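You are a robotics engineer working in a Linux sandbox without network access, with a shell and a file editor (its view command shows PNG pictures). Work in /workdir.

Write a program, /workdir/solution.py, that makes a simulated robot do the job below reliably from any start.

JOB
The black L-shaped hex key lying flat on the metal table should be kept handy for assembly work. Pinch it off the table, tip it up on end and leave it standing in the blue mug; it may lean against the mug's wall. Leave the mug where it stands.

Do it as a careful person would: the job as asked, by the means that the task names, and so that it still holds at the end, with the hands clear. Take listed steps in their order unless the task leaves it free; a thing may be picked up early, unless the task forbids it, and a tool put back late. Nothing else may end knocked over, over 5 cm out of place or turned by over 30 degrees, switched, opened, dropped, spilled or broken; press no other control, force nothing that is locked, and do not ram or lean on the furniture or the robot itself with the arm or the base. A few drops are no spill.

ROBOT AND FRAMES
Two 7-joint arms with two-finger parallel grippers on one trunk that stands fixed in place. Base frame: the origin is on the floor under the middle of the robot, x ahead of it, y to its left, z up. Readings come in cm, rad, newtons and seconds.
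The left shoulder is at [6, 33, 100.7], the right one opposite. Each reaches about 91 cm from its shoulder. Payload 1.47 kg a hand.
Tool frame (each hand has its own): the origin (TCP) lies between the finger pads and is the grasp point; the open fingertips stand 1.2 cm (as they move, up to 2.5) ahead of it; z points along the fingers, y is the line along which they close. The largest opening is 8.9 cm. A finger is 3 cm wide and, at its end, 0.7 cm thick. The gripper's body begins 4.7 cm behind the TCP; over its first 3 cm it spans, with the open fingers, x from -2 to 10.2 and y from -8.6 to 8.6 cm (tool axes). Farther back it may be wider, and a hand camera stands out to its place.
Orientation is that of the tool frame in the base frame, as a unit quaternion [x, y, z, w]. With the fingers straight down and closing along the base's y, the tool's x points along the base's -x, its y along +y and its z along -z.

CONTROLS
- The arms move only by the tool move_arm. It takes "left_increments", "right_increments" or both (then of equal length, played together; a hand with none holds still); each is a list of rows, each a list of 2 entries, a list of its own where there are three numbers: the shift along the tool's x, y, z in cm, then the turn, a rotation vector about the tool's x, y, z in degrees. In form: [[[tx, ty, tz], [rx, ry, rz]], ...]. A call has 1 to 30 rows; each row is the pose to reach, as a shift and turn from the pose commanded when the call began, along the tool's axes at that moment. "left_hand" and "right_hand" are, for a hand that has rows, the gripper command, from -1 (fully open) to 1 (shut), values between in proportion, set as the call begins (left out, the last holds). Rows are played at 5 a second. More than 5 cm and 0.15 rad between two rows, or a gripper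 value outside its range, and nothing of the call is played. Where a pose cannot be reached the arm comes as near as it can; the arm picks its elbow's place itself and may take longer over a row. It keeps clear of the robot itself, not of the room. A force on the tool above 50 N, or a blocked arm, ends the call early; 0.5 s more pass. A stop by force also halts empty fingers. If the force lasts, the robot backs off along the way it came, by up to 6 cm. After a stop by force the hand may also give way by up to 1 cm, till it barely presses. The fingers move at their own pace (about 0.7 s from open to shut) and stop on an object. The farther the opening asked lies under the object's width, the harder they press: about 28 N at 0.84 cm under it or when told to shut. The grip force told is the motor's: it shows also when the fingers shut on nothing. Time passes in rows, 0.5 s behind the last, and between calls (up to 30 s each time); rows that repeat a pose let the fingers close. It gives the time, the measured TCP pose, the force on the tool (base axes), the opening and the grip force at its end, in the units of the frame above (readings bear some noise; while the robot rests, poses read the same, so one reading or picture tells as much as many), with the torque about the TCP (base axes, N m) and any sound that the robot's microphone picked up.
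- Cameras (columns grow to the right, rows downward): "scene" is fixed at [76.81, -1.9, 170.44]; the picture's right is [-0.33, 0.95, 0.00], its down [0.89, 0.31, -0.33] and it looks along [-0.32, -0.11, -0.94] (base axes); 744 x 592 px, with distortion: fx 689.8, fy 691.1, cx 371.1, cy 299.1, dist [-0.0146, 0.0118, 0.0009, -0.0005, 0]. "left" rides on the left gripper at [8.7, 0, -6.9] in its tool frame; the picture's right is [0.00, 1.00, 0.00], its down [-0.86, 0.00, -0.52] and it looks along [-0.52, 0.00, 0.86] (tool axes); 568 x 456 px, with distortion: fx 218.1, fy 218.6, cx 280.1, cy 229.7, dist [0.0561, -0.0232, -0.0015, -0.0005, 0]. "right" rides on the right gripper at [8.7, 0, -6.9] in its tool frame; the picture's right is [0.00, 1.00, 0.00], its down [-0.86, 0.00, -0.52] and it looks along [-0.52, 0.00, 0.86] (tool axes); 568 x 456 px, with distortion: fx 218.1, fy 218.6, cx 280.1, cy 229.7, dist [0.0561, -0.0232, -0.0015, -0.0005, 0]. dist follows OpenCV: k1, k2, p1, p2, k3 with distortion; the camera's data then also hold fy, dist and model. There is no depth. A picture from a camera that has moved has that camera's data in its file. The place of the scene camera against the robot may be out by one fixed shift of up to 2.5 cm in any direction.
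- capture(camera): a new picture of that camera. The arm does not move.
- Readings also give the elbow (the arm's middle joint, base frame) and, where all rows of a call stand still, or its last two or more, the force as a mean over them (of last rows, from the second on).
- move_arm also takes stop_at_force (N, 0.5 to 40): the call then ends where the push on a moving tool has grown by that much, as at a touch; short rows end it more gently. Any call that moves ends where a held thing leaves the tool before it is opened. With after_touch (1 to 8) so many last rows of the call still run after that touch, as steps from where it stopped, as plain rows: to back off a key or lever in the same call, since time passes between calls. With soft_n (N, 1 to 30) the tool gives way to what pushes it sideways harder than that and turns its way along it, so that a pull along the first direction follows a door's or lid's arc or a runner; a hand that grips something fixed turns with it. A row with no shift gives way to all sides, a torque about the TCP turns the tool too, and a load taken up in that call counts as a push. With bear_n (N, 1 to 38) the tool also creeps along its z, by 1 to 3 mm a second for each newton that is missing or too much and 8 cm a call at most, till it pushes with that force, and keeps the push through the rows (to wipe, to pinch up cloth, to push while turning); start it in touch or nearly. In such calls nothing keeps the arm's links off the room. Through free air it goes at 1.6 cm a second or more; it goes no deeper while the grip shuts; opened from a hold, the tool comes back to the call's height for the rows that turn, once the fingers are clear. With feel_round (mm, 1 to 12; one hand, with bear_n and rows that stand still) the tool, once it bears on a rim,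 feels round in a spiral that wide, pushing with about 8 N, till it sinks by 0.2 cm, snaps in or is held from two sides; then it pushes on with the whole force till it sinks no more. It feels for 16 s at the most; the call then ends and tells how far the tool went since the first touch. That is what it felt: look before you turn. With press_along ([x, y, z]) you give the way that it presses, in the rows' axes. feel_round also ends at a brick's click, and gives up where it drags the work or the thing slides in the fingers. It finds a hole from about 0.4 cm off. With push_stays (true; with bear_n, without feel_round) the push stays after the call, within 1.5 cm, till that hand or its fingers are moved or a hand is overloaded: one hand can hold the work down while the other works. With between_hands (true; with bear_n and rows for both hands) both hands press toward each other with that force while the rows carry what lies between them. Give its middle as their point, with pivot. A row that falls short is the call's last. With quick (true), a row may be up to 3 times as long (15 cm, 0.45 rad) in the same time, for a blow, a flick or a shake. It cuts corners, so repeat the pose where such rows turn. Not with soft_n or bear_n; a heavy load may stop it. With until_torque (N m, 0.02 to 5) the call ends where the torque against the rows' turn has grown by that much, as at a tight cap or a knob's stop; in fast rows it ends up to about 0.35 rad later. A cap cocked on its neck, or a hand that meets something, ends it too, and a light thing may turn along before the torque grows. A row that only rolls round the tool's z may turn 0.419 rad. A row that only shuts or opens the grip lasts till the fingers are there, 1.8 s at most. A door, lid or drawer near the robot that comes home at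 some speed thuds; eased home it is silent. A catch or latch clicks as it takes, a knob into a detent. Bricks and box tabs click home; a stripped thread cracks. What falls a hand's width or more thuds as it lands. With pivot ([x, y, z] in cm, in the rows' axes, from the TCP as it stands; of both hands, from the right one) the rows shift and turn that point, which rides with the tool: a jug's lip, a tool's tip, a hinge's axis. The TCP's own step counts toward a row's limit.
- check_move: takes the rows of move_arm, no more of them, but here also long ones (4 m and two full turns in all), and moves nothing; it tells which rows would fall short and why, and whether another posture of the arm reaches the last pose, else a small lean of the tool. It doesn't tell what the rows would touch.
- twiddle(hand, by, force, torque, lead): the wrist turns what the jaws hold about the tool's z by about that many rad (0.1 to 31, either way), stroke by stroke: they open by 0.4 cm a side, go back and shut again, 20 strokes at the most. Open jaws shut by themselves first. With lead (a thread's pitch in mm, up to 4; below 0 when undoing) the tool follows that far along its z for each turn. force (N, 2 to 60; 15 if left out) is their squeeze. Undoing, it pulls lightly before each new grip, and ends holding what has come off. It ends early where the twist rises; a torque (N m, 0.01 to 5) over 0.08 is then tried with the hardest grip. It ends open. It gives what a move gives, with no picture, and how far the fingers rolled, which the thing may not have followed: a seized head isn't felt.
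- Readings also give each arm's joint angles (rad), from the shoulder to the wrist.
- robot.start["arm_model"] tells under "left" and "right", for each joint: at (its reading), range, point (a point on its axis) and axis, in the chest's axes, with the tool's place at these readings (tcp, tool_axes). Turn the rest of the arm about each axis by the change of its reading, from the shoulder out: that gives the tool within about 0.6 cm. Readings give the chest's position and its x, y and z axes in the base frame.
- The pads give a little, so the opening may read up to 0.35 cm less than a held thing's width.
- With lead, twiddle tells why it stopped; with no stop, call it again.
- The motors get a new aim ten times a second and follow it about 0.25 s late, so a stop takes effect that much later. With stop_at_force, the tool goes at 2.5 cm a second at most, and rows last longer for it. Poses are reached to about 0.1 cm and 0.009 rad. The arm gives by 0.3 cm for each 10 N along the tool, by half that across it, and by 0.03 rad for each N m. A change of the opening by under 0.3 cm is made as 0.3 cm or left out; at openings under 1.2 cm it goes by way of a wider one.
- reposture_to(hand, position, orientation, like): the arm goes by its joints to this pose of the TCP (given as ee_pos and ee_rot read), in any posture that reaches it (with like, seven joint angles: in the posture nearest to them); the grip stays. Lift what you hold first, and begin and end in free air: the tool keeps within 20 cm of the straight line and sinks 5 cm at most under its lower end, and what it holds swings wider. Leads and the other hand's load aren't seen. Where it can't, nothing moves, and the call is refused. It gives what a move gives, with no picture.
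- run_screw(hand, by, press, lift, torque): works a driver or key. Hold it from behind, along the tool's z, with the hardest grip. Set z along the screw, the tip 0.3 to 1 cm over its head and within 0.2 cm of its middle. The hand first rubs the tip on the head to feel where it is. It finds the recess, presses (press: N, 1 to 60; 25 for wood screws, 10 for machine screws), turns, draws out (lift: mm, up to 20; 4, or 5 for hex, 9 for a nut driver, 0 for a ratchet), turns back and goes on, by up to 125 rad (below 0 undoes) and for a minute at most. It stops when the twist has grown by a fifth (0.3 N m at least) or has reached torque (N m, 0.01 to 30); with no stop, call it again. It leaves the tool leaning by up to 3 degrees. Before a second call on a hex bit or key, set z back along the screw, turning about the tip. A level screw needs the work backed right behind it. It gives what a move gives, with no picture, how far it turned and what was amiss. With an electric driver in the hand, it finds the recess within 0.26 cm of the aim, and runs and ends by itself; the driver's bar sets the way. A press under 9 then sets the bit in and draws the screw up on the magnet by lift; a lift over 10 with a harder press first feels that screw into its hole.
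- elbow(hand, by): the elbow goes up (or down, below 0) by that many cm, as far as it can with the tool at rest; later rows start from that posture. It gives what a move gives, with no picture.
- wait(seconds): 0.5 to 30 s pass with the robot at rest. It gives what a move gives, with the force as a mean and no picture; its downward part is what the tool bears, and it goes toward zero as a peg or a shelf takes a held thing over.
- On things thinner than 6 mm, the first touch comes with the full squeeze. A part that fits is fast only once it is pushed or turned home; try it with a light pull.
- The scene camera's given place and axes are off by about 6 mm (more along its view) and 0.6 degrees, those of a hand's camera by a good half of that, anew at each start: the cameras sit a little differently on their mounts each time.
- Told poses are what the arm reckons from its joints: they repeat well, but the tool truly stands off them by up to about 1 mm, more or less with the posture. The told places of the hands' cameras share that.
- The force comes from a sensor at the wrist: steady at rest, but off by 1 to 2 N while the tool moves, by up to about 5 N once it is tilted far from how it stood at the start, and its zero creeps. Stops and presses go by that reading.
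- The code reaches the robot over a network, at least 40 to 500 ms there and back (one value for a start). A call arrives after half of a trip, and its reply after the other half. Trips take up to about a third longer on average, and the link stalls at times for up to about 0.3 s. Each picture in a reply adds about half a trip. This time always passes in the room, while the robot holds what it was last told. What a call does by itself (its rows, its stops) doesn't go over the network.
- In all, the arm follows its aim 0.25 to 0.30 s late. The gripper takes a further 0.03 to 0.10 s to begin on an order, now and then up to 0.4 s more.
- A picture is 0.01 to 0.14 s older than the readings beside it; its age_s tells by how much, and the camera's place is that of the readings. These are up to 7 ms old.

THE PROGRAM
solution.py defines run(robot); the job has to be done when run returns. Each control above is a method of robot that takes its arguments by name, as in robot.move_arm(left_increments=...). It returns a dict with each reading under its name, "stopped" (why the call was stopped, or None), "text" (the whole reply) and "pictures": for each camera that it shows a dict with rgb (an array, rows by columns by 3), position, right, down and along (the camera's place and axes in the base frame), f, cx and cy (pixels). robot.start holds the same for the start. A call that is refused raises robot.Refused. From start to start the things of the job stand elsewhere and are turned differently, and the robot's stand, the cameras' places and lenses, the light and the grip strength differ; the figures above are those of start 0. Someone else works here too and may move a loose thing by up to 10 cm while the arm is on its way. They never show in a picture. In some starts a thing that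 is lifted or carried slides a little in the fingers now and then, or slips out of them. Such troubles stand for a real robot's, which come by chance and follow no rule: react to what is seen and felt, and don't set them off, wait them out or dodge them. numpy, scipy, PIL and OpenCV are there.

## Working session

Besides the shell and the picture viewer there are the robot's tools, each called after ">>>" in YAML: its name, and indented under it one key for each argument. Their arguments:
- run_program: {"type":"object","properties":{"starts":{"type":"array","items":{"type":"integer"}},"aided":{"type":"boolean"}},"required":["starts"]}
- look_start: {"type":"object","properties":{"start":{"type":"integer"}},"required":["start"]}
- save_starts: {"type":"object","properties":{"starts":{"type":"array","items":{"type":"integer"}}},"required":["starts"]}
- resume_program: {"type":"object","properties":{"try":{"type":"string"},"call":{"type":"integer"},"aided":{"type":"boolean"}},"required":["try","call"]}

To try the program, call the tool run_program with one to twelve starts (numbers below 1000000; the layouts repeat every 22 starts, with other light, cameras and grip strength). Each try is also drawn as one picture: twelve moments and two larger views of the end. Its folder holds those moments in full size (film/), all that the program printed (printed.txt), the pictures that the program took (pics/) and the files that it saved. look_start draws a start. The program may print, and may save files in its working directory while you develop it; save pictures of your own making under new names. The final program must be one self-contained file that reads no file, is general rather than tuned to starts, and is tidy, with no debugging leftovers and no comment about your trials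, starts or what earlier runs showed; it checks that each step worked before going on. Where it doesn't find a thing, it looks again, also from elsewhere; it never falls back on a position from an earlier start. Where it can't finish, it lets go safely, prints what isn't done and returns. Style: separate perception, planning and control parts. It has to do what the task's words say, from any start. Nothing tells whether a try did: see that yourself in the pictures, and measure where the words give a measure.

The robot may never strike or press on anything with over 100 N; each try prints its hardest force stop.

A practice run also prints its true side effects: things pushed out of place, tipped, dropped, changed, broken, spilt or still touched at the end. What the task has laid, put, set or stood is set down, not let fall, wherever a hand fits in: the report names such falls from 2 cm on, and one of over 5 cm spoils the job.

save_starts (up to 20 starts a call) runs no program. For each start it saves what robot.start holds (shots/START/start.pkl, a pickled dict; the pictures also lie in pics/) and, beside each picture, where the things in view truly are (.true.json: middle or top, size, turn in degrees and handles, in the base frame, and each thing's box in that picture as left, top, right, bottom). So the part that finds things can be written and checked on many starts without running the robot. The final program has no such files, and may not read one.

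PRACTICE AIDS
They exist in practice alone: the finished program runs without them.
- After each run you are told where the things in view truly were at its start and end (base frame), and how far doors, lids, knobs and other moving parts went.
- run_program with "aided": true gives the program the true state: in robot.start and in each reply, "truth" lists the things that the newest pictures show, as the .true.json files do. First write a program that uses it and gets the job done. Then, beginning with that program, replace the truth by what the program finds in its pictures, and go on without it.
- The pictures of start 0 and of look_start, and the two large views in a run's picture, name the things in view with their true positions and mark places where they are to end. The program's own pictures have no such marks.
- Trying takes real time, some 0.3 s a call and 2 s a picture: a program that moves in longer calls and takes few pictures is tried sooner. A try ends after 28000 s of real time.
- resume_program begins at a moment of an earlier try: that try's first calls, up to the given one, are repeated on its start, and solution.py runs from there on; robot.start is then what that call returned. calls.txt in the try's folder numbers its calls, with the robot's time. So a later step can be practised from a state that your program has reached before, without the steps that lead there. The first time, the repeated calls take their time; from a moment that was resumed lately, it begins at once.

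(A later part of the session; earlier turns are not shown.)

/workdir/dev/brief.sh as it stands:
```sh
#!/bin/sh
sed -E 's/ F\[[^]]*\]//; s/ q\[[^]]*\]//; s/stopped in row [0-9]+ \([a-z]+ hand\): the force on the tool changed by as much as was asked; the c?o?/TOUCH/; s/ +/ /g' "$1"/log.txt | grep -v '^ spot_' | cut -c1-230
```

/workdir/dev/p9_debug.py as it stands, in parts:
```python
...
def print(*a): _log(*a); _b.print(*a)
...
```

```bash
cd /workdir; for s in 4 20 12; do dev/brief.sh runs/011_start$s | tac | sed '/> bring_to_mug/q' | tac | grep -v 'measure_mug' | head -12; done; grep -h -B3 -A12 'hex' shots/4/pics/000_scene.true.json | head -40
```

```text
 > bring_to_mug
 102 move r n14 f -> [ 73.3,-20.2,105.8] w0.71 KEY [73.7, -21.8, 101.8] y131.0 t68 z[97.1, 106.4] MUG [73.4, -20.6]
 pic 11 right KEY [73.7, -21.8, 101.8] y131.0 t68 z[97.1, 106.4] MUG [73.4, -20.6]
 measure_held_key pose([-2.82 -0.13 0.98] x[0.74 0. 0.67] y[ 0.03 -1. -0.03])
 104 move r n2 f -> [ 73.3,-20. ,104.8] w0.71 KEY [73.6, -21.6, 100.8] y131.0 t68 z[96.2, 105.5] MUG [73.4, -20.6]
 108 move r n17 f4.0 -> [ 73.2,-20.1, 96.5] w0.71 KEY [73.5, -21.7, 92.6] y132.0 t68 z[87.9, 97.2] MUG [73.4, -20.6]
 113 move r n20 f1.5 -> [ 73.2,-20.1, 94.2] w0.71 KEY [73.5, -21.7, 90.3] y132.0 t68 z[85.6, 94.9] MUG [73.4, -20.6]
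 114 move r n7 f1.5 -> [ 73.2,-20.1, 94.1] w0.71 TOUCH KEY [73.5, -21.7, 90.2] y134.0 t67 z[85.6, 94.8] MUG [73.4, -20.6]
 lower -0.28
 116 move r n4 f -> [ 73.2,-20.1, 94.1] w1.68 KEY [73.3, -21.4, 89.7] y131.0 t56 z[85.5, 93.8] MUG [73.4, -20.6]
 119 move r n9 f -> [ 73.2,-20. , 97.7] w1.68 KEY [73.3, -21.4, 89.7] y131.0 t56 z[85.5, 93.8] MUG [73.4, -20.6]
 121 move r n8 f -> [ 68.8,-21.5,108.8] w1.68 KEY [73.3, -21.4, 89.7] y131.0 t56 z[85.5, 93.8] MUG [73.4, -20.6]
 > bring_to_mug
 133 move r n14 f -> [ 74.4,-30.8,106.4] w0.71 KEY [74.8, -32.7, 101.9] y116.0 t77 z[97.0, 106.7] MUG [74.3, -31.3]
 pic 15 right KEY [74.8, -32.6, 101.8] y116.0 t77 z[97.0, 106.6] MUG [74.3, -31.3]
 measure_held_key pose([-2.31 0.16 1.3 ] x[ 0.69 -0.01 0.72] y[-0.02 -1. 0.01])
 135 move r n2 f -> [ 74. ,-30.6,105.5] w0.71 KEY [74.4, -32.5, 101.0] y114.0 t77 z[96.1, 105.8] MUG [74.3, -31.3]
 139 move r n17 f4.0 -> [ 73.9,-30.7, 97.3] w0.71 KEY [74.4, -32.6, 92.8] y115.0 t77 z[87.9, 97.6] MUG [74.3, -31.3]
 144 move r n20 f1.5 -> [ 73.9,-30.7, 95.1] w0.71 TOUCHKEY [74.3, -32.6, 90.5] y115.0 t77 z[85.6, 95.3] MUG [74.3, -31.3]
 lower -0.08
 146 move r n4 f -> [ 73.9,-30.7, 95.1] w1.68 KEY [74.8, -30.4, 89.8] y-174.0 t122 z[85.5, 94.0] MUG [74.3, -31.3]
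 148 move r n9 f -> [ 73.9,-30.7, 98.6] w1.68 KEY [74.8, -30.4, 89.8] y-174.0 t122 z[85.5, 94.0] MUG [74.3, -31.3]
 151 move r n8 f -> [ 69.8,-31.1,108.8] w1.68 KEY [74.8, -30.4, 89.8] y-174.0 t122 z[85.5, 94.0] MUG [74.3, -31.3]
 pic 16 right KEY [74.8, -30.4, 89.8] y-174.0 t122 z[85.5, 94.0] MUG [74.3, -31.3]
 > bring_to_mug
 51 move l n14 f -> [ 71.9,-19.1,105.9] w0.66 KEY [73.7, -21.2, 101.9] y74.0 t89 z[97.0, 106.8] MUG [73.3, -20.0]
 pic 7 left KEY [73.7, -21.2, 101.9] y75.0 t89 z[97.0, 106.8] MUG [73.3, -20.0]
 measure_held_key pose([-2.27 0.02 1.7 ] x[0.84 0.01 0.55] y[ 0.01 -1. 0. ])
 52 move l n2 f -> [ 71.6,-18.9,105. ] w0.66 KEY [73.5, -20.9, 101.0] y66.0 t90 z[96.1, 105.9] MUG [73.3, -20.0]
 56 move l n17 f4.0 -> [ 72.7,-19.4, 97.1] w0.66 KEY [74.1, -21.2, 92.8] y120.0 t82 z[87.9, 97.7] MUG [73.3, -20.0]
 61 move l n20 f1.5 -> [ 72.6,-19.4, 94.8] w0.66 TOUCH KEY [74.0, -21.3, 90.5] y121.0 t82 z[85.7, 95.4] MUG [73.3, -20.0]
 lower 0.0
 63 move l n4 f -> [ 72.6,-19.4, 94.8] w1.68 KEY [74.1, -19.7, 90.4] y-93.0 t101 z[85.4, 95.4] MUG [73.3, -20.0]
 65 move l n9 f -> [ 72.6,-19.4, 98.3] w1.68 KEY [72.9, -19.3, 90.1] y-56.0 t114 z[85.5, 94.6] MUG [73.3, -20.0]
 68 move l n9 f -> [ 66.7,-14.9,107. ] w1.68 KEY [72.9, -19.3, 90.1] y-56.0 t114 z[85.5, 94.6] MUG [73.3, -20.0]
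 pic 8 left KEY [72.9, -19.3, 90.1] y-56.0 t114 z[85.5, 94.6] MUG [73.3, -20.0]
{"time_s": 0.0, "things": [{"name": "large hex key", "centre": [72.2, -1.7, 85.3], "size": [9.5, 3.6, 0.6], "yaw": 158.0, "tilt": 0, "foot_top_z": [85.0, 85.6], "handles": [[73.6, -0.7, 85.3]], "box": [488, 357, 549, 407]}, {"name": "mug", "top": [73.4, -20.6, 85.7], "size": [5.1, 5.1], "yaw": 70.0}]}
```

```bash
cd /workdir; python3 - <<'EOF'
import pickle,cv2,numpy as np
L=[]
for d in ('011_start4','011_start20','011_start12','011_start9','011_start8','011_start15'):
    G=pickle.load(open(f'runs/{d}/log.pkl','rb')); row=[]
    for g in G[-2:]:
        im=np.ascontiguousarray(g['pic']['rgb'][...,::-1])[70:290,170:390]; im=cv2.resize(im,None,fx=1.45,fy=1.45); cv2.putText(im,d,(5,20),0,0.6,(0,255,255),2); row.append(im)
    L.append(np.vstack(row))
cv2.imwrite('/tmp/a.png',np.hstack(L))
EOF
```

```text
(no output)
```

View /tmp/a.png

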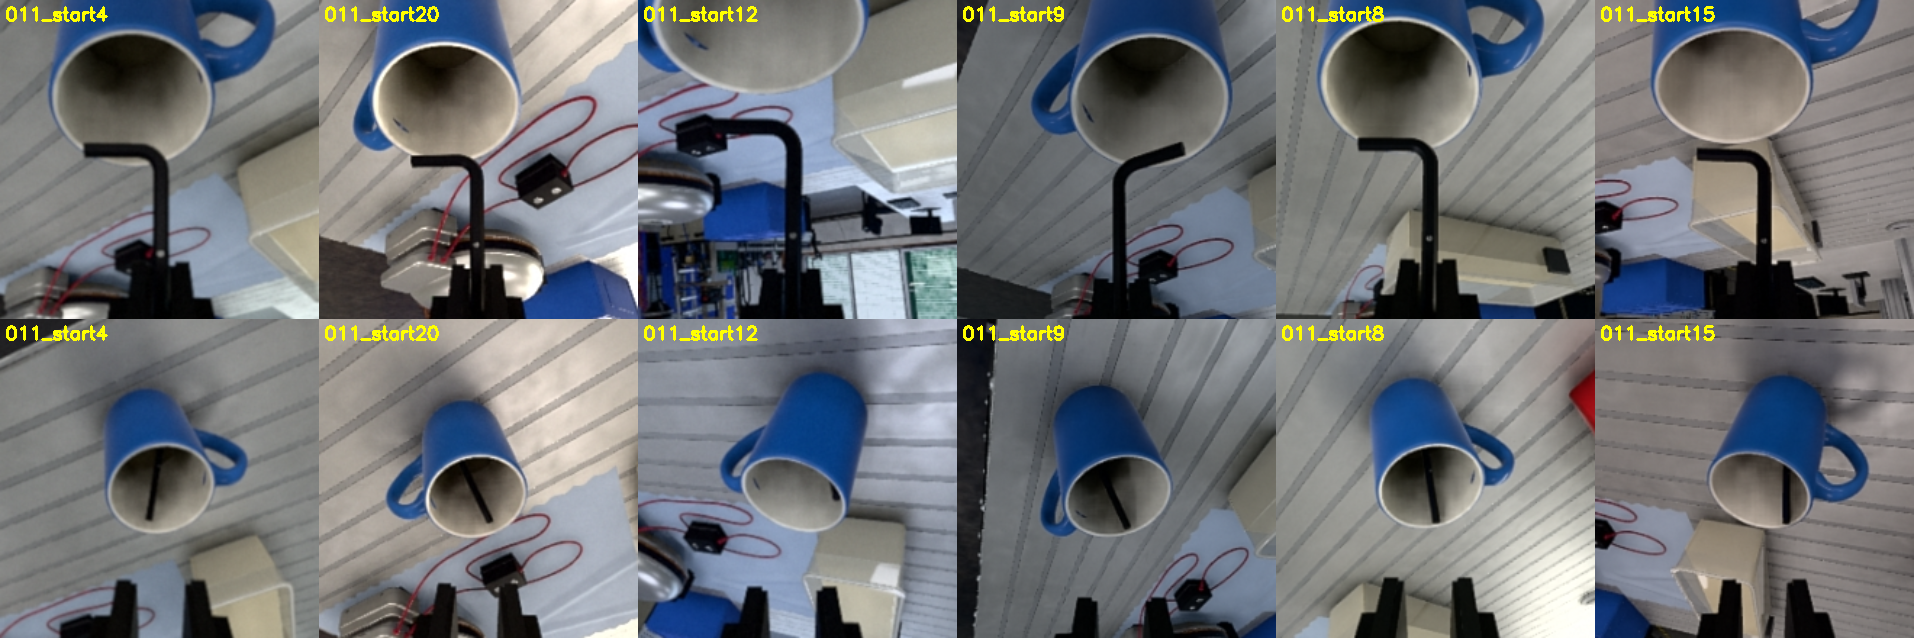

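```bash
cd /workdir; ls runs/011_start4/film; python3 - <<'EOF'
import cv2
im=cv2.imread('/workdir/runs/011_start4/film.png'); print(im.shape)
cv2.imwrite('/tmp/a.png',cv2.resize(im[600:,:640],None,fx=2.5,fy=2.5,interpolation=cv2.INTER_CUBIC))
EOF
```

```text
00_0s.png
01_10s.png
02_21s.png
03_29s.png
04_40s.png
05_55s.png
06_69s.png
07_82s.png
08_90s.png
09_98s.png
10_113s.png
11_125s.png
(1000, 1280, 3)
```

View /tmp/a.png

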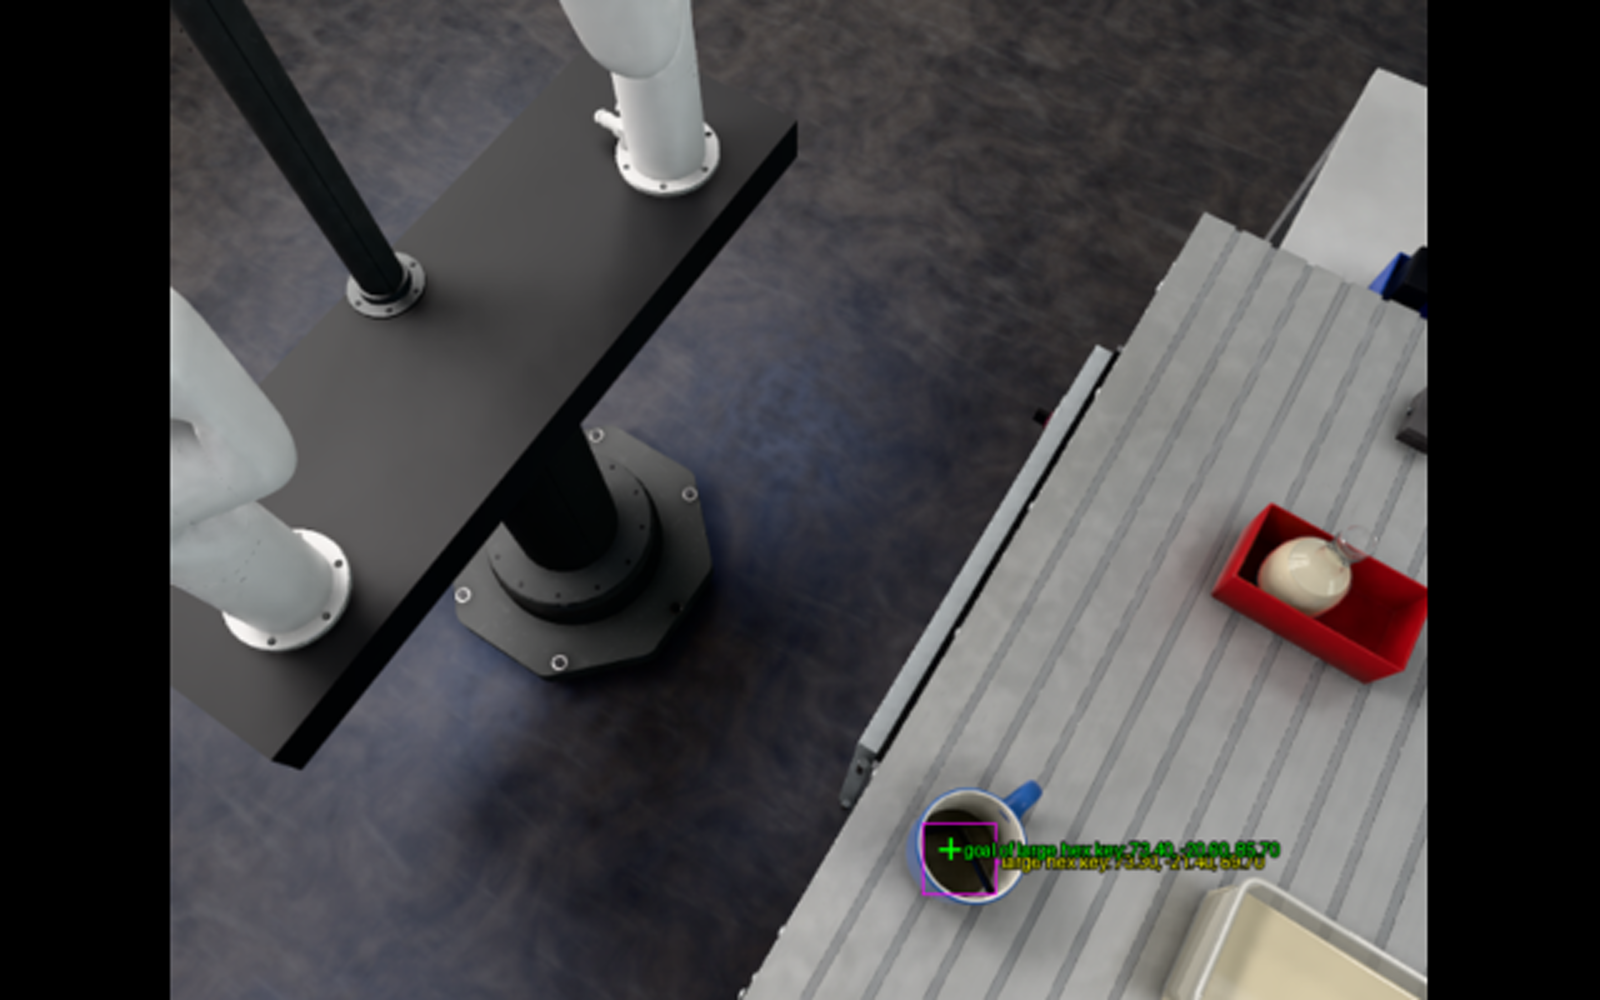

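```bash
cd /workdir/dev; cat build.sh; wc -l p*.py; cat p1_geometry.py p2_perception.py
```

```text
#!/bin/sh
cd /workdir/dev
cat p1_geometry.py p2_perception.py p2b_table.py p2c_hand.py p3_planning.py p4_control.py p5_job.py > final.py
if [ "$1" = final ]; then cp final.py ../solution.py; else cat final.py p9_debug.py > ../solution.py; fi
python3 -c "exec(open('/workdir/solution.py').read())"; python3 -m pyflakes final.py 2>/dev/null; wc -l final.py
  139 p1_geometry.py
  315 p2_perception.py
   84 p2b_table.py
   77 p2c_hand.py
  412 p3_planning.py
  108 p4_control.py
  290 p5_job.py
   52 p9_debug.py
 1477 total
"""Pinch the hex key off the table, tip it up and stand it in the blue mug.

The key is pinched near the tip of its long arm with the hand leaning along it. Turning the
hand then hangs the key upright, short leg down, and it is lowered until it touches the mug's
floor. Where no arm can both pinch it that way and reach the mug, the key is first laid down
at a free spot from which one can.

Units are cm and rad; places are in the base frame unless said otherwise.
"""
from dataclasses import dataclass, field, replace

import cv2
import numpy as np
from scipy import ndimage, optimize
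from scipy.spatial.transform import Rotation

# ======================================================================================
# Dimensions and geometry
# ======================================================================================

PATIENCE = 30                           # setbacks before giving up
SIDES = ("left", "right")
UP = np.array([0.0, 0.0, 1.0])
ALL_ROUND = np.radians(np.arange(-180.0, 180.0, 5.0))

TABLE_HEIGHT = 85.0                     # nominal; felt with the fingertips at each pinch
CLUTTER_HEIGHT = 14.0                   # assumed for whatever else stands on the table

KEY_LONG, KEY_SHORT = 9.17, 3.27        # along the axis, from each end to the other leg's axis
KEY_BEND, KEY_RADIUS = 0.9, 0.32
MUG_HEIGHT, MUG_FLOOR = 9.5, 0.7
MUG_INNER, MUG_GLAZE, MUG_OUTER = 3.55, 3.74, 3.9   # the white inside ends at MUG_GLAZE
MUG_HANDLE = 7.8                        # how far the handle stands out from the mug's axis

FULL_OPENING, PINCH_OPENING, RELEASE_OPENING = 8.9, 2.4, 1.7
PAD_CORNER = np.array([-1.55, 0.0, 2.55])           # lowest point of a leaning pinch (tool frame)
WRIST_BACK, WRIST_OFFSET, ARM_LENGTH = 24.7, 7.6, 64.9
TABLE_REACH = 88.0                                  # of the fingertips, from under the shoulder


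def heading(angle):
    """Level unit vector(s) with that azimuth."""
    angle = np.asarray(angle, float)
    return np.stack([np.cos(angle), np.sin(angle), np.zeros_like(angle)], axis=-1)


def azimuth(vector):
    return np.arctan2(vector[..., 1], vector[..., 0])


def wrap(angle):
    return (angle + np.pi) % (2 * np.pi) - np.pi


def length(vector):
    return np.linalg.norm(vector, axis=-1)


def unit(vector):
    return vector / np.maximum(length(vector)[..., None], 1e-9)


def turn(rotation_vector):
    return Rotation.from_rotvec(np.asarray(rotation_vector, float)).as_matrix()


@dataclass(frozen=True)
class Pose:
    """Origin and axes (as columns) of a frame, such as a tool's, or of an array of frames."""
    place: np.ndarray
    axes: np.ndarray

    def __getitem__(self, index):
        return Pose(self.place[index], self.axes[index])

    def to_base(self, points):
        return points @ self.axes.T + self.place

    def to_tool(self, points):
        return (points - self.place) @ self.axes

    def shifted(self, shift):
        return Pose(self.place + shift, self.axes)

    def carrying(self, held):
        """The pose in the base frame of a frame that is given in this one."""
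        return Pose(self.to_base(held.place), self.axes @ held.axes)


def finger_edges(opening):
    """Points along the edges of both fingers and their links, one finger after the other (tool frame)."""
    lines = [((-1.6, 0.7, 2.55), (1.6, 0.7, 2.55))]
    for x in (-1, 1):
        lines += [((1.6 * x, 0.0, 2.55), (1.6 * x, 0.0, -2.3)), ((1.6 * x, 0.7, 2.55), (1.6 * x, 0.7, -2.3)),
                  ((0.75 * x, 1.5, 1.2), (0.75 * x, 1.5, -2.0)), ((1.3 * x, 2.0, -2.0), (1.3 * x, 5.0, -3.7)),
                  ((2.0 * x, 0.0, -4.7), (2.0 * x, 4.0, -4.7))]
    finger = np.vstack([np.linspace(a, b, 12) for a, b in lines]) + [0.0, opening / 2, 0.0]
    return np.vstack([finger, finger * [1, -1, 1]])


def key_outline_axis(step=0.4):
    """Points and tangents of the key's axis from tip to toe, in the key's own frame.

    That frame has its origin at the tip, x along the long arm and y along the short leg.
    """
    straight = np.arange(0.0, KEY_LONG - KEY_BEND, step)
    bend = np.linspace(0.0, np.pi / 2, 5)
    leg = np.linspace(KEY_BEND, KEY_SHORT, 8)[1:]
    points = np.vstack([
        np.outer(straight, [1, 0, 0]),
        [KEY_LONG - KEY_BEND, KEY_BEND, 0] + KEY_BEND * heading(bend - np.pi / 2),
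        [KEY_LONG, 0, 0] + np.outer(leg, [0, 1, 0])])
    tangents = heading(np.concatenate([np.zeros(len(straight)), bend, np.full(len(leg), np.pi / 2)]))
    return points, tangents


KEY_AXIS, KEY_TANGENTS = key_outline_axis()


@dataclass(frozen=True)
class FlatKey:
    """A key (or an array of keys) lying on the table."""
    middle: np.ndarray      # of the long arm's axis
    yaw: float              # from the tip toward the bend
    hand: int               # +1: the short leg points to the left of that

    def point(self, along, across=0.0):
        return (self.middle + (along - KEY_LONG / 2) * heading(self.yaw)
                + across * self.hand * heading(self.yaw + np.pi / 2))

    def corners(self):
        """Tip, heel and toe."""
        return np.array([self.point(0.0), self.point(KEY_LONG), self.point(KEY_LONG, KEY_SHORT)])

    def pose(self):
        x, y = heading(self.yaw), self.hand * heading(self.yaw + np.pi / 2)
        return Pose(self.point(0.0), np.column_stack([x, y, np.cross(x, y)]))


# ======================================================================================
# Perception
# ======================================================================================

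class View:
    """A picture with its camera, whose place is corrected by a shift."""

    def __init__(self, picture, shift=0.0):
        self.picture = picture
        self.place = np.asarray(picture["position"], float) + shift
        self.axes = np.array([picture[name] for name in ("right", "down", "along")], float).T
        self.rgb = np.asarray(picture["rgb"], np.float32)[:, :, :3]
        self.shown = np.zeros(self.rgb.shape[:2], np.float32)       # 1 where a pixel counts
        self.shown[2:-2, 2:-2] = 1.0
        red, blue = self.rgb[..., 0], self.rgb[..., 2]
        self.light = self.rgb.max(axis=2)
        self.blue = np.clip((blue - red) / (blue + red + 40.0), 0.0, 1.0)

    def project(self, points):
        """Pixels (column, row) of points; those behind or far beside the camera fall outside."""
        local = (points - self.place) @ self.axes
        depth = np.maximum(local[..., 2], 1e-3)
        x, y = local[..., 0] / depth, local[..., 1] / depth
        k1, k2, p1, p2, k3 = self.picture.get("dist", np.zeros(5))
        r2 = np.minimum(x * x + y * y, 3.0)
        radial = 1 + r2 * (k1 + r2 * (k2 + r2 * k3))
        u = x * radial + 2 * p1 * x * y + p2 * (r2 + 2 * x * x)
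        v = y * radial + 2 * p2 * x * y + p1 * (r2 + 2 * y * y)
        pixels = np.stack([self.picture["f"] * u + self.picture["cx"],
                           self.picture.get("fy", self.picture["f"]) * v + self.picture["cy"]], axis=-1)
        return np.clip(pixels, -1e4, 1e4)

    @staticmethod
    def at_pixels(channel, pixels):
        return ndimage.map_coordinates(channel, [pixels[..., 1], pixels[..., 0]], order=1)

    def sample(self, channel, points):
        return self.at_pixels(channel, self.project(points))

    def shows(self, points):
        return self.sample(self.shown, points) > 0.99

    def cover(self, points):
        """The pixels that the convex hull of these points covers."""
        hull = cv2.convexHull(self.project(points).round().astype(np.int32))
        return cv2.fillConvexPoly(np.zeros_like(self.light), hull, 1.0)


class Grid:
    """A level raster over the arms' working area; the first index runs along x."""
    LOW, HIGH = np.array([35.0, -85.0]), np.array([110.0, 85.0])

    def __init__(self, cell):
        self.cell = cell
        self.x, self.y = (np.arange(low, high, cell) for low, high in zip(self.LOW, self.HIGH))

    def points(self, height):
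        x, y = np.meshgrid(self.x, self.y, indexing="ij")
        return np.stack([x, y, np.full_like(x, height)], axis=-1)

    def look_up(self, raster, points):
        index = np.rint((points[..., :2] - self.LOW) / self.cell).astype(int)
        return raster[np.clip(index[..., 0], 0, len(self.x) - 1), np.clip(index[..., 1], 0, len(self.y) - 1)]

    def disk(self, diameter):
        size = int(diameter / self.cell) | 1
        return cv2.getStructuringElement(cv2.MORPH_ELLIPSE, (size, size))

    def grow(self, region, by):
        return cv2.dilate(region.astype(np.uint8), self.disk(2 * by + self.cell)) > 0

    def shrink(self, region, by):
        return ~self.grow(~region, by)

    def distance_to(self, region):
        return ndimage.distance_transform_edt(~region) * self.cell if region.any() else np.full(region.shape, 999.0)


def find_edges(view, channel, pixels, normals, span):
    """Nearest strong rise of the channel along each normal: its offset (px) and its height."""
    steps = np.arange(-span - 1.5, span + 1.51, 0.25)
    lines = pixels[:, None] + steps[:, None] * normals[:, None]
    profile = view.at_pixels(channel, lines)
    slope = ndimage.gaussian_filter1d(profile, 3.0, axis=1, order=1, mode="nearest") * 4.0
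    best = np.argmax(slope * np.exp(-0.5 * (steps / (1.5 * span)) ** 2) * (abs(steps) <= span), axis=1)
    near = abs(steps - steps[best][:, None]) <= 1.5
    peak = slope[np.arange(len(best)), best]
    weight = np.maximum(slope - 0.5 * peak[:, None], 0.0) * near
    offset = (weight * steps).sum(axis=1) / np.maximum(weight.sum(axis=1), 1e-9)
    clear = np.where(near, view.at_pixels(view.shown, lines), 1.0).min(axis=1) > 0.99
    return offset, np.where(clear, np.maximum(peak, 0.0), 0.0)


def dark_inside(view, points, outward):
    """How clearly the picture is darker inside an outline than outside it, for one outline or an array."""
    level = np.log(view.light + 20.0)
    step = view.sample(level, points + 0.15 * outward) - view.sample(level, points - 0.15 * outward)
    return (np.clip(step, -0.5, 0.5) * view.shows(points)).mean(axis=-1)


def fit_outline(targets, start, spread, full_rise, spans):
    """Fit parameters so that model outlines lie on rising edges of pictures.

    `targets` lists (view, channel, outline), where outline(parameters) gives points, outward
    directions and weights. `spread` is how far each parameter may be expected to stray from
    `start`, `full_rise` the slope of an edge that counts fully, and `spans` how far (px) to
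    search in each round. Returns the parameters and the share of the outline that was matched.
    """
    start, spread = np.append(start, 0.0), np.append(spread, 0.4)     # last: how blur widens the outline (px)
    values = start
    for span in spans:
        found = []
        for view, channel, outline in targets:
            points, outward, weights = outline(values[:-1])
            pixels = view.project(points)
            normals = unit(view.project(points + 0.02 * outward) - pixels)
            offset, rise = find_edges(view, channel, pixels, normals, span)
            found.append((pixels + offset[:, None] * normals, normals,
                          weights * np.minimum(rise / full_rise, 1.0), weights * view.shows(points)))
        trust, possible = (np.concatenate([edges[i] for edges in found]) for i in (2, 3))

        def misses(trial, found=found):
            return np.concatenate([((view.project(outline(trial[:-1])[0]) - edges) * normals).sum(axis=1) + trial[-1]
                                   for (view, _, outline), (edges, normals, _, _) in zip(targets, found)])

        def residuals(step, base=values, trust=trust, soft=max(0.25 * span, 0.6), misses=misses):
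            miss = misses(base + step * spread)
            robust = np.sign(miss) * soft * np.sqrt(np.log1p((miss / soft) ** 2))
            return np.concatenate([trust * robust, (base - start) / spread + step])

        values = values + spread * optimize.least_squares(residuals, np.zeros(len(values)), max_nfev=15).x
    matched = trust[abs(misses(values)) < 1.0].sum() / max(possible.sum(), 1e-9)
    return values[:-1], matched


# ---- the key -------------------------------------------------------------------------

def key_silhouette(pose, eye, size=1.0):
    """Points, outward directions and weights of the key's outline as seen from `eye`."""
    axis, tangents = pose.to_base(KEY_AXIS * size), KEY_TANGENTS @ pose.axes.T
    beside = unit(np.cross(tangents, axis - eye))
    points = [axis[1:-1] + sign * KEY_RADIUS * beside[1:-1] for sign in (1, -1)]
    outward = [sign * beside[1:-1] for sign in (1, -1)]
    for end, sign in ((0, -1), (-1, 1)):
        onward, ray = sign * tangents[end], unit(axis[end] - eye)
        over_face = -np.sign(onward @ ray) * unit(ray - onward * (onward @ ray))
        points.append(axis[end] + 0.9 * KEY_RADIUS * over_face + np.outer([-0.1, 0, 0.1], beside[end]))
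        outward.append(np.tile(onward, (3, 1)))
    points, outward = np.vstack(points), np.vstack(outward)
    weights = np.ones(len(points))
    weights[-6:] = 2.0
    return points, outward, weights


def edge_contrast(view, points):
    """The slope that a black thing's edge has at least, before the background at those points."""
    return 0.12 * max(np.percentile(view.sample(view.light, points), 70), 50.0)


def spot_key(view, table_height, front):
    """Best match of a thin black L on a light ground: the key and the match's score (0 to 1).

    A part of it may stick out over the table's front edge, where it hardly shows.
    """
    grid = Grid(0.2)
    cells = grid.points(table_height + KEY_RADIUS)
    shown, light = view.shows(cells), view.sample(view.light, cells)
    ground = cv2.morphologyEx(light * shown, cv2.MORPH_CLOSE, grid.disk(1.7))
    shade, lit, beyond = 1 - light / np.maximum(ground, 1.0), shown & (ground > 55), cells[..., 0] < front
    dark = np.where(beyond, 0.7, lit * np.clip(1.5 * shade - 0.15, 0, 1))
    bare = np.where(beyond, 0.9, lit * np.clip(1.6 - 2 * shade, 0, 1))
    middles = cells[(dark > 0.5) & (dark >= ndimage.maximum_filter(dark, 3) - 0.15) & (cells[..., 0] > front + 0.5)]
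    if not len(middles):
        return None, 0.0

    along = np.linspace(0.4, KEY_LONG - KEY_BEND, 10)
    across = np.array([1.2, 2.0, 2.8])
    parts = [(dark, [(u, 0.0) for u in along]),
             (dark, [(KEY_LONG, v) for v in across]),
             (bare, [(u, v) for u in along[:-1:2] for v in (-1.1, 1.1)]
              + [(KEY_LONG + u, 2.2) for u in (-1.1, 1.1)]),
             (bare, [(-1.0, 0.0), (KEY_LONG + 1.1, 0.0), (KEY_LONG, KEY_SHORT + 1.0), (KEY_LONG, -1.1)])]
    best, best_score = None, 0.0
    for yaw in np.radians(np.arange(-180, 180, 4.0)):
        line = middles[:, None] + np.outer([-3.0, -1.5, 1.5, 3.0], heading(yaw))
        places = middles[grid.look_up(dark, line).mean(axis=1) > 0.4]
        for hand in (1, -1) if len(places) else ():
            keys = FlatKey(places, yaw, hand)
            score = np.prod([np.mean([grid.look_up(raster, keys.point(*spot)) for spot in spots], axis=0)
                             for raster, spots in parts], axis=0)
            if score.max() > best_score:
                best, best_score = FlatKey(places[score.argmax()], yaw, hand), score.max()
    return best, best_score


def measure_key(view, guess, front):
    """Refine a lying key's place and yaw on its outline over the table. Also gives the share matched."""
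    points, outward, _ = key_silhouette(guess.pose(), view.place)
    over_table = points[:, 0] > min(front, np.percentile(points[:, 0], 45))

    def as_key(values):
        return FlatKey(np.array([values[0], values[1], guess.middle[2]]), values[2], guess.hand)

    def outline(values):
        key = as_key(values)
        pose = key.pose().shifted((1 - values[3]) * KEY_LONG / 2 * heading(key.yaw))
        return [part[over_table] for part in key_silhouette(pose, view.place, values[3])]

    values, matched = fit_outline([(view, view.light, outline)], [*guess.middle[:2], guess.yaw, 1.0],
                                  [1.0, 1.0, 0.2, 0.04], edge_contrast(view, points + 0.9 * outward), (5, 3, 2))
    return as_key(values), matched


def find_key(view, table_height, front):
    """The key lying on the table, or None if the picture does not show it."""
    guess, score = spot_key(view, table_height, front)
    if score < 0.5:
        return None
    key, matched = measure_key(view, guess, front)
    return key if matched > 0.8 else None


def track_key(view, guess, front):
    """The key at about the place guessed, even if partly hidden; None if it is not there."""
    points, outward, _ = key_silhouette(guess.pose(), view.place)
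    steps = np.arange(-1.5, 1.51, 0.1)
    shifts = np.stack(np.meshgrid(steps, steps, [0.0]), axis=-1).reshape(-1, 3)
    score = dark_inside(view, points + shifts[:, None], outward) - 0.01 * length(shifts)
    key, matched = measure_key(view, replace(guess, middle=guess.middle + shifts[score.argmax()]), front)
    return key if score.max() > 0.12 and matched > 0.7 else None


# ---- the mug -------------------------------------------------------------------------

def spot_mug(view, table_height):
    """Up to three places where a white round opening seems to have blue around it, the best first."""
    grid = Grid(0.25)
    cells = grid.points(table_height + MUG_HEIGHT)
    pixels = view.project(cells)
    blue, white = (view.at_pixels(channel * view.shown, pixels) for channel in (view.blue, view.rgb[..., 0]))
    middles = cells[(blue < 0.25) & (grid.distance_to(blue >= 0.3) < MUG_HANDLE - 2.5)]
    spokes = heading(np.linspace(0, 2 * np.pi, 28, endpoint=False))

    def ring(raster, *radii):
        return np.max([grid.look_up(raster, middles[:, None] + radius * spokes) for radius in radii], axis=0)

    step = np.clip((ring(blue, 3.9, 4.15) - ring(blue, 3.3)) / 0.25, 0, 1)
    lining = np.clip(ring(white, 3.35, 3.6) / 90.0, 0, 1)
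    neutral = np.clip(1.5 - ring(blue, 1.5, 2.8) / 0.16, 0, 1)
    score = (np.sqrt(step) * lining).mean(axis=1) * lining.mean(axis=1) * neutral.mean(axis=1) ** 2
    places = []
    while len(places) < 3 and score.max(initial=0.0) > 0.27:
        places.append(middles[score.argmax()])
        score[length(middles - places[-1]) < 2.5] = 0.0
    return places


def measure_mug(view, guess):
    """Refine the middle of the mug's rim on the outline of its blue glaze. Also gives the share matched."""
    spokes = heading(ALL_ROUND)
    to_eye = (view.place - guess) * [1, 1, 0]
    points, inward = [MUG_GLAZE * spokes], [spokes]
    weights = [np.where(spokes @ to_eye > MUG_OUTER, 1.0, 0.3)]      # at the far side, hardly any blue shows
    if length(to_eye) > 2 * MUG_OUTER:
        for sign in (1, -1):
            flank = heading(azimuth(to_eye) + sign * np.arccos(MUG_OUTER / length(to_eye)))
            points.append(MUG_OUTER * flank - np.outer(np.linspace(1.0, MUG_HEIGHT - 2.0, 12), UP))
            inward.append(np.tile(-flank, (12, 1)))
            weights.append(np.full(12, 0.6))
    points, inward, weights = np.vstack(points), np.vstack(inward), np.concatenate(weights)

    def outline(values):
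        return np.append(values, guess[2]) + points, inward, weights

    values, matched = fit_outline([(view, view.blue, outline)], guess[:2], [1.0, 1.0], 0.04, (5, 3, 2))
    return np.append(values, guess[2]), matched


def find_mug(view, table_height):
    """The middle of the mug's rim, or None if the picture does not show it."""
    fits = [measure_mug(view, guess) for guess in spot_mug(view, table_height)]
    rim, matched = max(fits, key=lambda fit: fit[1], default=(None, 0.0))
    return rim if matched > 0.42 else None


def find_handle(view, rim):
    """The azimuths in which the mug's handle may stand out: all that the picture does not rule out."""
    bows = np.array([rim + radius * heading(ALL_ROUND) - depth * UP
                     for radius, depth in ((6.4, 2.6), (7.1, 4.0), (6.4, 5.6))])
    hidden = view.cover(rim + (MUG_OUTER + 0.3) * heading(ALL_ROUND)) + (1.0 - view.shown)
    blue = view.sample(ndimage.maximum_filter(view.blue + hidden, 5), bows) > 0.2
    possible = (blue | ~view.shows(bows)).all(axis=0)
    return ALL_ROUND[possible] if possible.any() else ALL_ROUND


def key_stands_in_mug(view, rim):
    """Whether a black bar shows inside the mug, placed like the upper half of a key that leans on its wall."""
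    reach, steps = MUG_INNER - KEY_RADIUS, np.arange(-3.0, 3.1, 0.5)
    heels = np.stack(np.meshgrid(steps, steps, [MUG_FLOOR + KEY_RADIUS - MUG_HEIGHT]), axis=-1).reshape(-1, 1, 3)
    heels = heels[length(heels[:, 0, :2]) < reach]
    tops = np.vstack([radius * heading(ALL_ROUND) for radius in (reach - 0.4, reach)])
    run = (tops - heels) * [1, 1, 0]
    upward = unit(run + np.sqrt(KEY_LONG ** 2 - length(run) ** 2)[..., None] * UP)[..., None, :]
    bars = rim + heels[..., None, :] + (KEY_LONG - np.arange(0.3, 4.6, 0.4))[:, None] * upward

    rays = view.place - bars
    at_rim = bars + rays * ((rim[2] - bars[..., 2]) / rays[..., 2])[..., None]
    seen = (length(at_rim - rim) < MUG_INNER) & view.shows(bars)
    across = np.cross(upward, unit(rays))
    wall = np.minimum(*(view.sample(view.light, bars + offset * unit(across)) for offset in (-0.65, 0.65)))
    darkness = 1.0 - (view.sample(view.light, bars) + 15.0) / (wall + 15.0)
    shown = 0.4 * length(across) * seen         # how long each piece of a bar appears
    return ((darkness * shown).sum(axis=-1) / np.maximum(shown.sum(axis=-1), 1.5)).max() > 0.48
```

```bash
cd /workdir/dev; cat p2b_table.py p2c_hand.py
```

```text
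# ---- the table -----------------------------------------------------------------------

def bare_table(view, grid, key):
    """Rasters of the cells that a view shows, and of the evenly coloured ones that join the table around the key."""
    cells = grid.points(key.middle[2] - KEY_RADIUS)
    pixels = view.project(cells)
    shown = view.shows(cells) & (length((cells - view.place)[..., :2]) < 1.6 * (view.place[2] - cells[..., 2]))
    shown = grid.grow(grid.shrink(shown, 4.0), 3.0)         # without its border and its narrow strips
    colours = np.stack([view.at_pixels(cv2.GaussianBlur(view.rgb[..., i], (0, 0), 1.0), pixels)
                        for i in range(3)], axis=-1)
    even = cv2.morphologyEx(colours, cv2.MORPH_CLOSE, grid.disk(1.8))       # wipes out slots and key
    black = (colours.max(axis=-1) < 0.5 * even.max(axis=-1)) & (length(cells - key.middle) > 7.0)
    level = np.log(cv2.GaussianBlur(even, (0, 0), 0.7) + 10.0)
    around = np.array([key.point(u, v) for u in range(10) for v in (-1.5, 1.5)])
    around = around[np.argsort(grid.look_up(level, around).mean(axis=-1))[len(around) // 2:]]
    against = level - np.median(grid.look_up(level, around), axis=0)
    steep = cv2.morphologyEx(level.mean(axis=-1), cv2.MORPH_GRADIENT, grid.disk(1.2))
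    plain = shown & ~black & (steep < 0.16) & (np.ptp(against, axis=-1) < 0.1) & (against.mean(axis=-1) > -0.55)
    labels, _ = ndimage.label(grid.grow(grid.shrink(plain, 1.2), 1.2))
    seeds = grid.look_up(labels, around)
    bare = grid.shrink(grid.grow(np.isin(labels, seeds[seeds > 0]), 1.2), 1.2)
    glare = grid.grow(even.max(axis=-1) > 248, 1.0) & ~bare
    under_key = length(cells[:, :, None] - key.pose().to_base(KEY_AXIS[::5])).min(axis=-1) < 2.0
    return shown & ~glare & bare.any(), bare | under_key


class Tabletop:
    """What the views so far tell about the table: where it begins, where it is bare and where things stand."""

    def __init__(self):
        self.grid = Grid(0.35)
        self._rasters = np.zeros((3, len(self.grid.x), len(self.grid.y)), bool)     # shown, bare, taken
        self.front = -np.inf
        self._room = self._to_unseen = np.zeros(self._rasters.shape[1:])
        self._to_things = np.full_like(self._room, np.inf)

    def shift(self, shift):
        """Correct the place of all that was seen so far; it takes effect with the next view."""
        self._rasters = ndimage.shift(self._rasters, np.append(0.0, shift[:2] / self.grid.cell), order=0)

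    def add(self, view, key, rim):
        """Take in one more view. Key and mug are accounted for by themselves, so what they hide is not taken."""
        grid = self.grid
        cells = grid.points(key.middle[2] - KEY_RADIUS)
        ring = rim + (MUG_HANDLE + 1.0) * heading(ALL_ROUND)
        behind_mug = view.sample(view.cover(np.vstack([ring, ring - MUG_HEIGHT * UP])), cells) > 0
        near_key = length(cells - key.point(0.55 * KEY_LONG, 0.8)) < 6.5
        shown, bare = bare_table(view, grid, key)
        self._rasters |= [shown, bare, shown & ~bare & ~behind_mug & ~near_key]
        shown, bare, taken = self._rasters
        taken = grid.shrink(grid.grow(grid.shrink(taken, 0.5), 5.0), 4.5) & ~near_key      # no specks, no narrow gaps
        bare = bare & ~taken

        # The table begins at a straight edge that faces the robot, and ends where that edge ends.
        from_key = abs(grid.y - key.middle[1])
        rows = bare.any(axis=0) & (from_key < abs(rim[1] - key.middle[1]) + 10.0)
        front = np.percentile(grid.x[bare.argmax(axis=0)[rows]], 60) if rows.any() else np.inf
        self.front = min(front, key.middle[0], rim[0])
        behind, well_behind = (grid.x > self.front)[:, None], (grid.x > self.front + 3.0)[:, None]
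        stretches, _ = ndimage.label((shown & ~taken & behind & ~well_behind).any(axis=0) | (from_key < 5.0))
        stretch = stretches == stretches[from_key.argmin()]

        usable = bare & behind & stretch
        self._room = grid.distance_to(~usable) - grid.distance_to(usable)
        self._to_things = grid.distance_to(taken & well_behind)
        self._to_unseen = grid.distance_to(~shown & well_behind)

    def among_things(self, key):
        """Whether the key lies where something else was seen, so that what surrounds it may not be the table."""
        return self.grid.look_up(self._to_things, key.corners()).min() < 1.0

    def room(self, points):
        """How far the bare table reaches around each point; below zero where the point is off it."""
        return self.grid.look_up(self._room, points)

    def distance_to_clutter(self, points):
        """Level distance to the nearest thing; what the views leave out counts as a bit farther."""
        return np.minimum(self.grid.look_up(self._to_things, points), self.grid.look_up(self._to_unseen, points) + 3.0)

    def avoid(self, point):
        """Take note that the table is not bare at this point."""
        self._room = np.minimum(self._room, length((self.grid.points(0.0) - point)[..., :2]))


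# ---- the hand and what it holds --------------------------------------------------------

def finger_silhouette():
    """Points and outward directions of the fingers' outline at the pinch opening (tool frame)."""
    lines = [((1.5, 0.28, 2.3), (1.5, 0.5, 2.3), (0, 0, 1), 4),
             ((1.5, 0.7, 2.15), (1.5, 0.7, 1.2), (0, 1, 0), 6),
             ((0.77, 0.9, 1.3), (0.77, 1.15, 1.3), (0, 0, 1), 4),
             ((0.77, 1.37, 1.1), (0.77, 1.37, -0.7), (0, 1, 0), 8),
             ((1.2, 0.03, 2.3), (-1.3, 0.03, 2.3), (0, -1, 0), 8),
             ((-1.5, 0.03, 2.0), (-1.5, 0.03, -0.4), (0, -1, 0), 6)]
    points = np.vstack([np.linspace(a, b, count) for a, b, _, count in lines]) + [0.0, PINCH_OPENING / 2, 0.0]
    outward = np.vstack([np.tile(direction, (count, 1)) for _, _, direction, count in lines])
    return np.vstack([points, points * [1, -1, 1]]), np.vstack([outward, outward * [1, -1, 1]])


def measure_camera_shift(picture, tool):
    """How far a hand's camera sits from its told place (tool frame), going by where its fingers appear.

    Gives None where the fingers do not stand out against the background.
    """
    view = View(picture)
    points, outward = finger_silhouette()
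    outward = outward @ tool.axes.T
    steps = np.arange(-1.5, 1.51, 0.1)
    shifts = np.stack(np.meshgrid(steps, steps, steps[::3]), axis=-1).reshape(-1, 3)
    guess = shifts[dark_inside(view, tool.to_base(points - shifts[:, None]), outward).argmax()]

    def outline(shift):
        return tool.to_base(points - shift), outward, np.ones(len(points))

    contrast = edge_contrast(view, outline(guess)[0] + 0.3 * outward)
    shift, matched = fit_outline([(view, view.light, outline)], guess, [0.6] * 3, contrast, (4, 3, 2))
    return shift if matched > 0.6 else None


def hand_view(picture, tool, camera_shift, opening):
    """The view of a hand's camera with the hand itself masked out."""
    view = View(picture, tool.axes @ camera_shift)
    for finger in np.split(finger_edges(opening), 2):
        for part in (finger[finger[:, 2] > -2.4], finger[finger[:, 2] < -1.0]):
            view.shown *= 1.0 - view.cover(tool.to_base(part))
    view.shown[int(view.project(tool.to_base(np.array([0.0, 0.0, -3.0])))[1]):] = 0.0
    return view


def measure_held_key(view, tool, held):
    """The key's frame in the tool frame, which may have slid and swung from `held`; None if it is not seen."""
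    axis = held.to_base(KEY_AXIS)
    gripped = length(axis - PAD_CORNER).argmin()
    pivot, tangent = axis[gripped], held.axes @ KEY_TANGENTS[gripped]

    def moved(slide, swing, roll=0.0, skew=0.0, aside=0.0):
        across = np.array([0.0, 1.0, 0.0])
        rotation = turn(swing * across + skew * np.cross(tangent, across)) @ turn(roll * tangent)
        return Pose(pivot + aside * across + rotation @ (held.place - pivot + slide * tangent), rotation @ held.axes)

    def outline(values):
        return key_silhouette(tool.carrying(moved(*values)), view.place)

    def fit(guess):
        points, outward, _ = outline(guess)
        return fit_outline([(view, view.light, outline)], [*guess, 0.0, 0.0], [0.2, 0.04, 0.3, 0.03, 0.1],
                           edge_contrast(view, points + 0.3 * outward), (5, 3, 2))

    # A slide and a swing can look much alike, so another pose counts only if it matches clearly better.
    values, matched = fit(np.zeros(3))
    if matched < 0.8:
        guesses = np.array([(slide, swing, roll) for slide in np.arange(-1.6, 1.7, 0.2)
                            for swing in np.arange(-0.9, 0.91, 0.06) for roll in (-0.5, 0.0, 0.5)])
        outlines = [outline(guess) for guess in guesses]
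        score = dark_inside(view, *(np.array([parts[i] for parts in outlines]) for i in (0, 1)))
        other_values, other_matched = fit(guesses[(score - 0.02 * abs(guesses) @ [1.0, 4.0, 2.0]).argmax()])
        if other_matched > matched + 0.12:
            values, matched = other_values, other_matched
    return moved(*values) if matched > 0.55 else None
```

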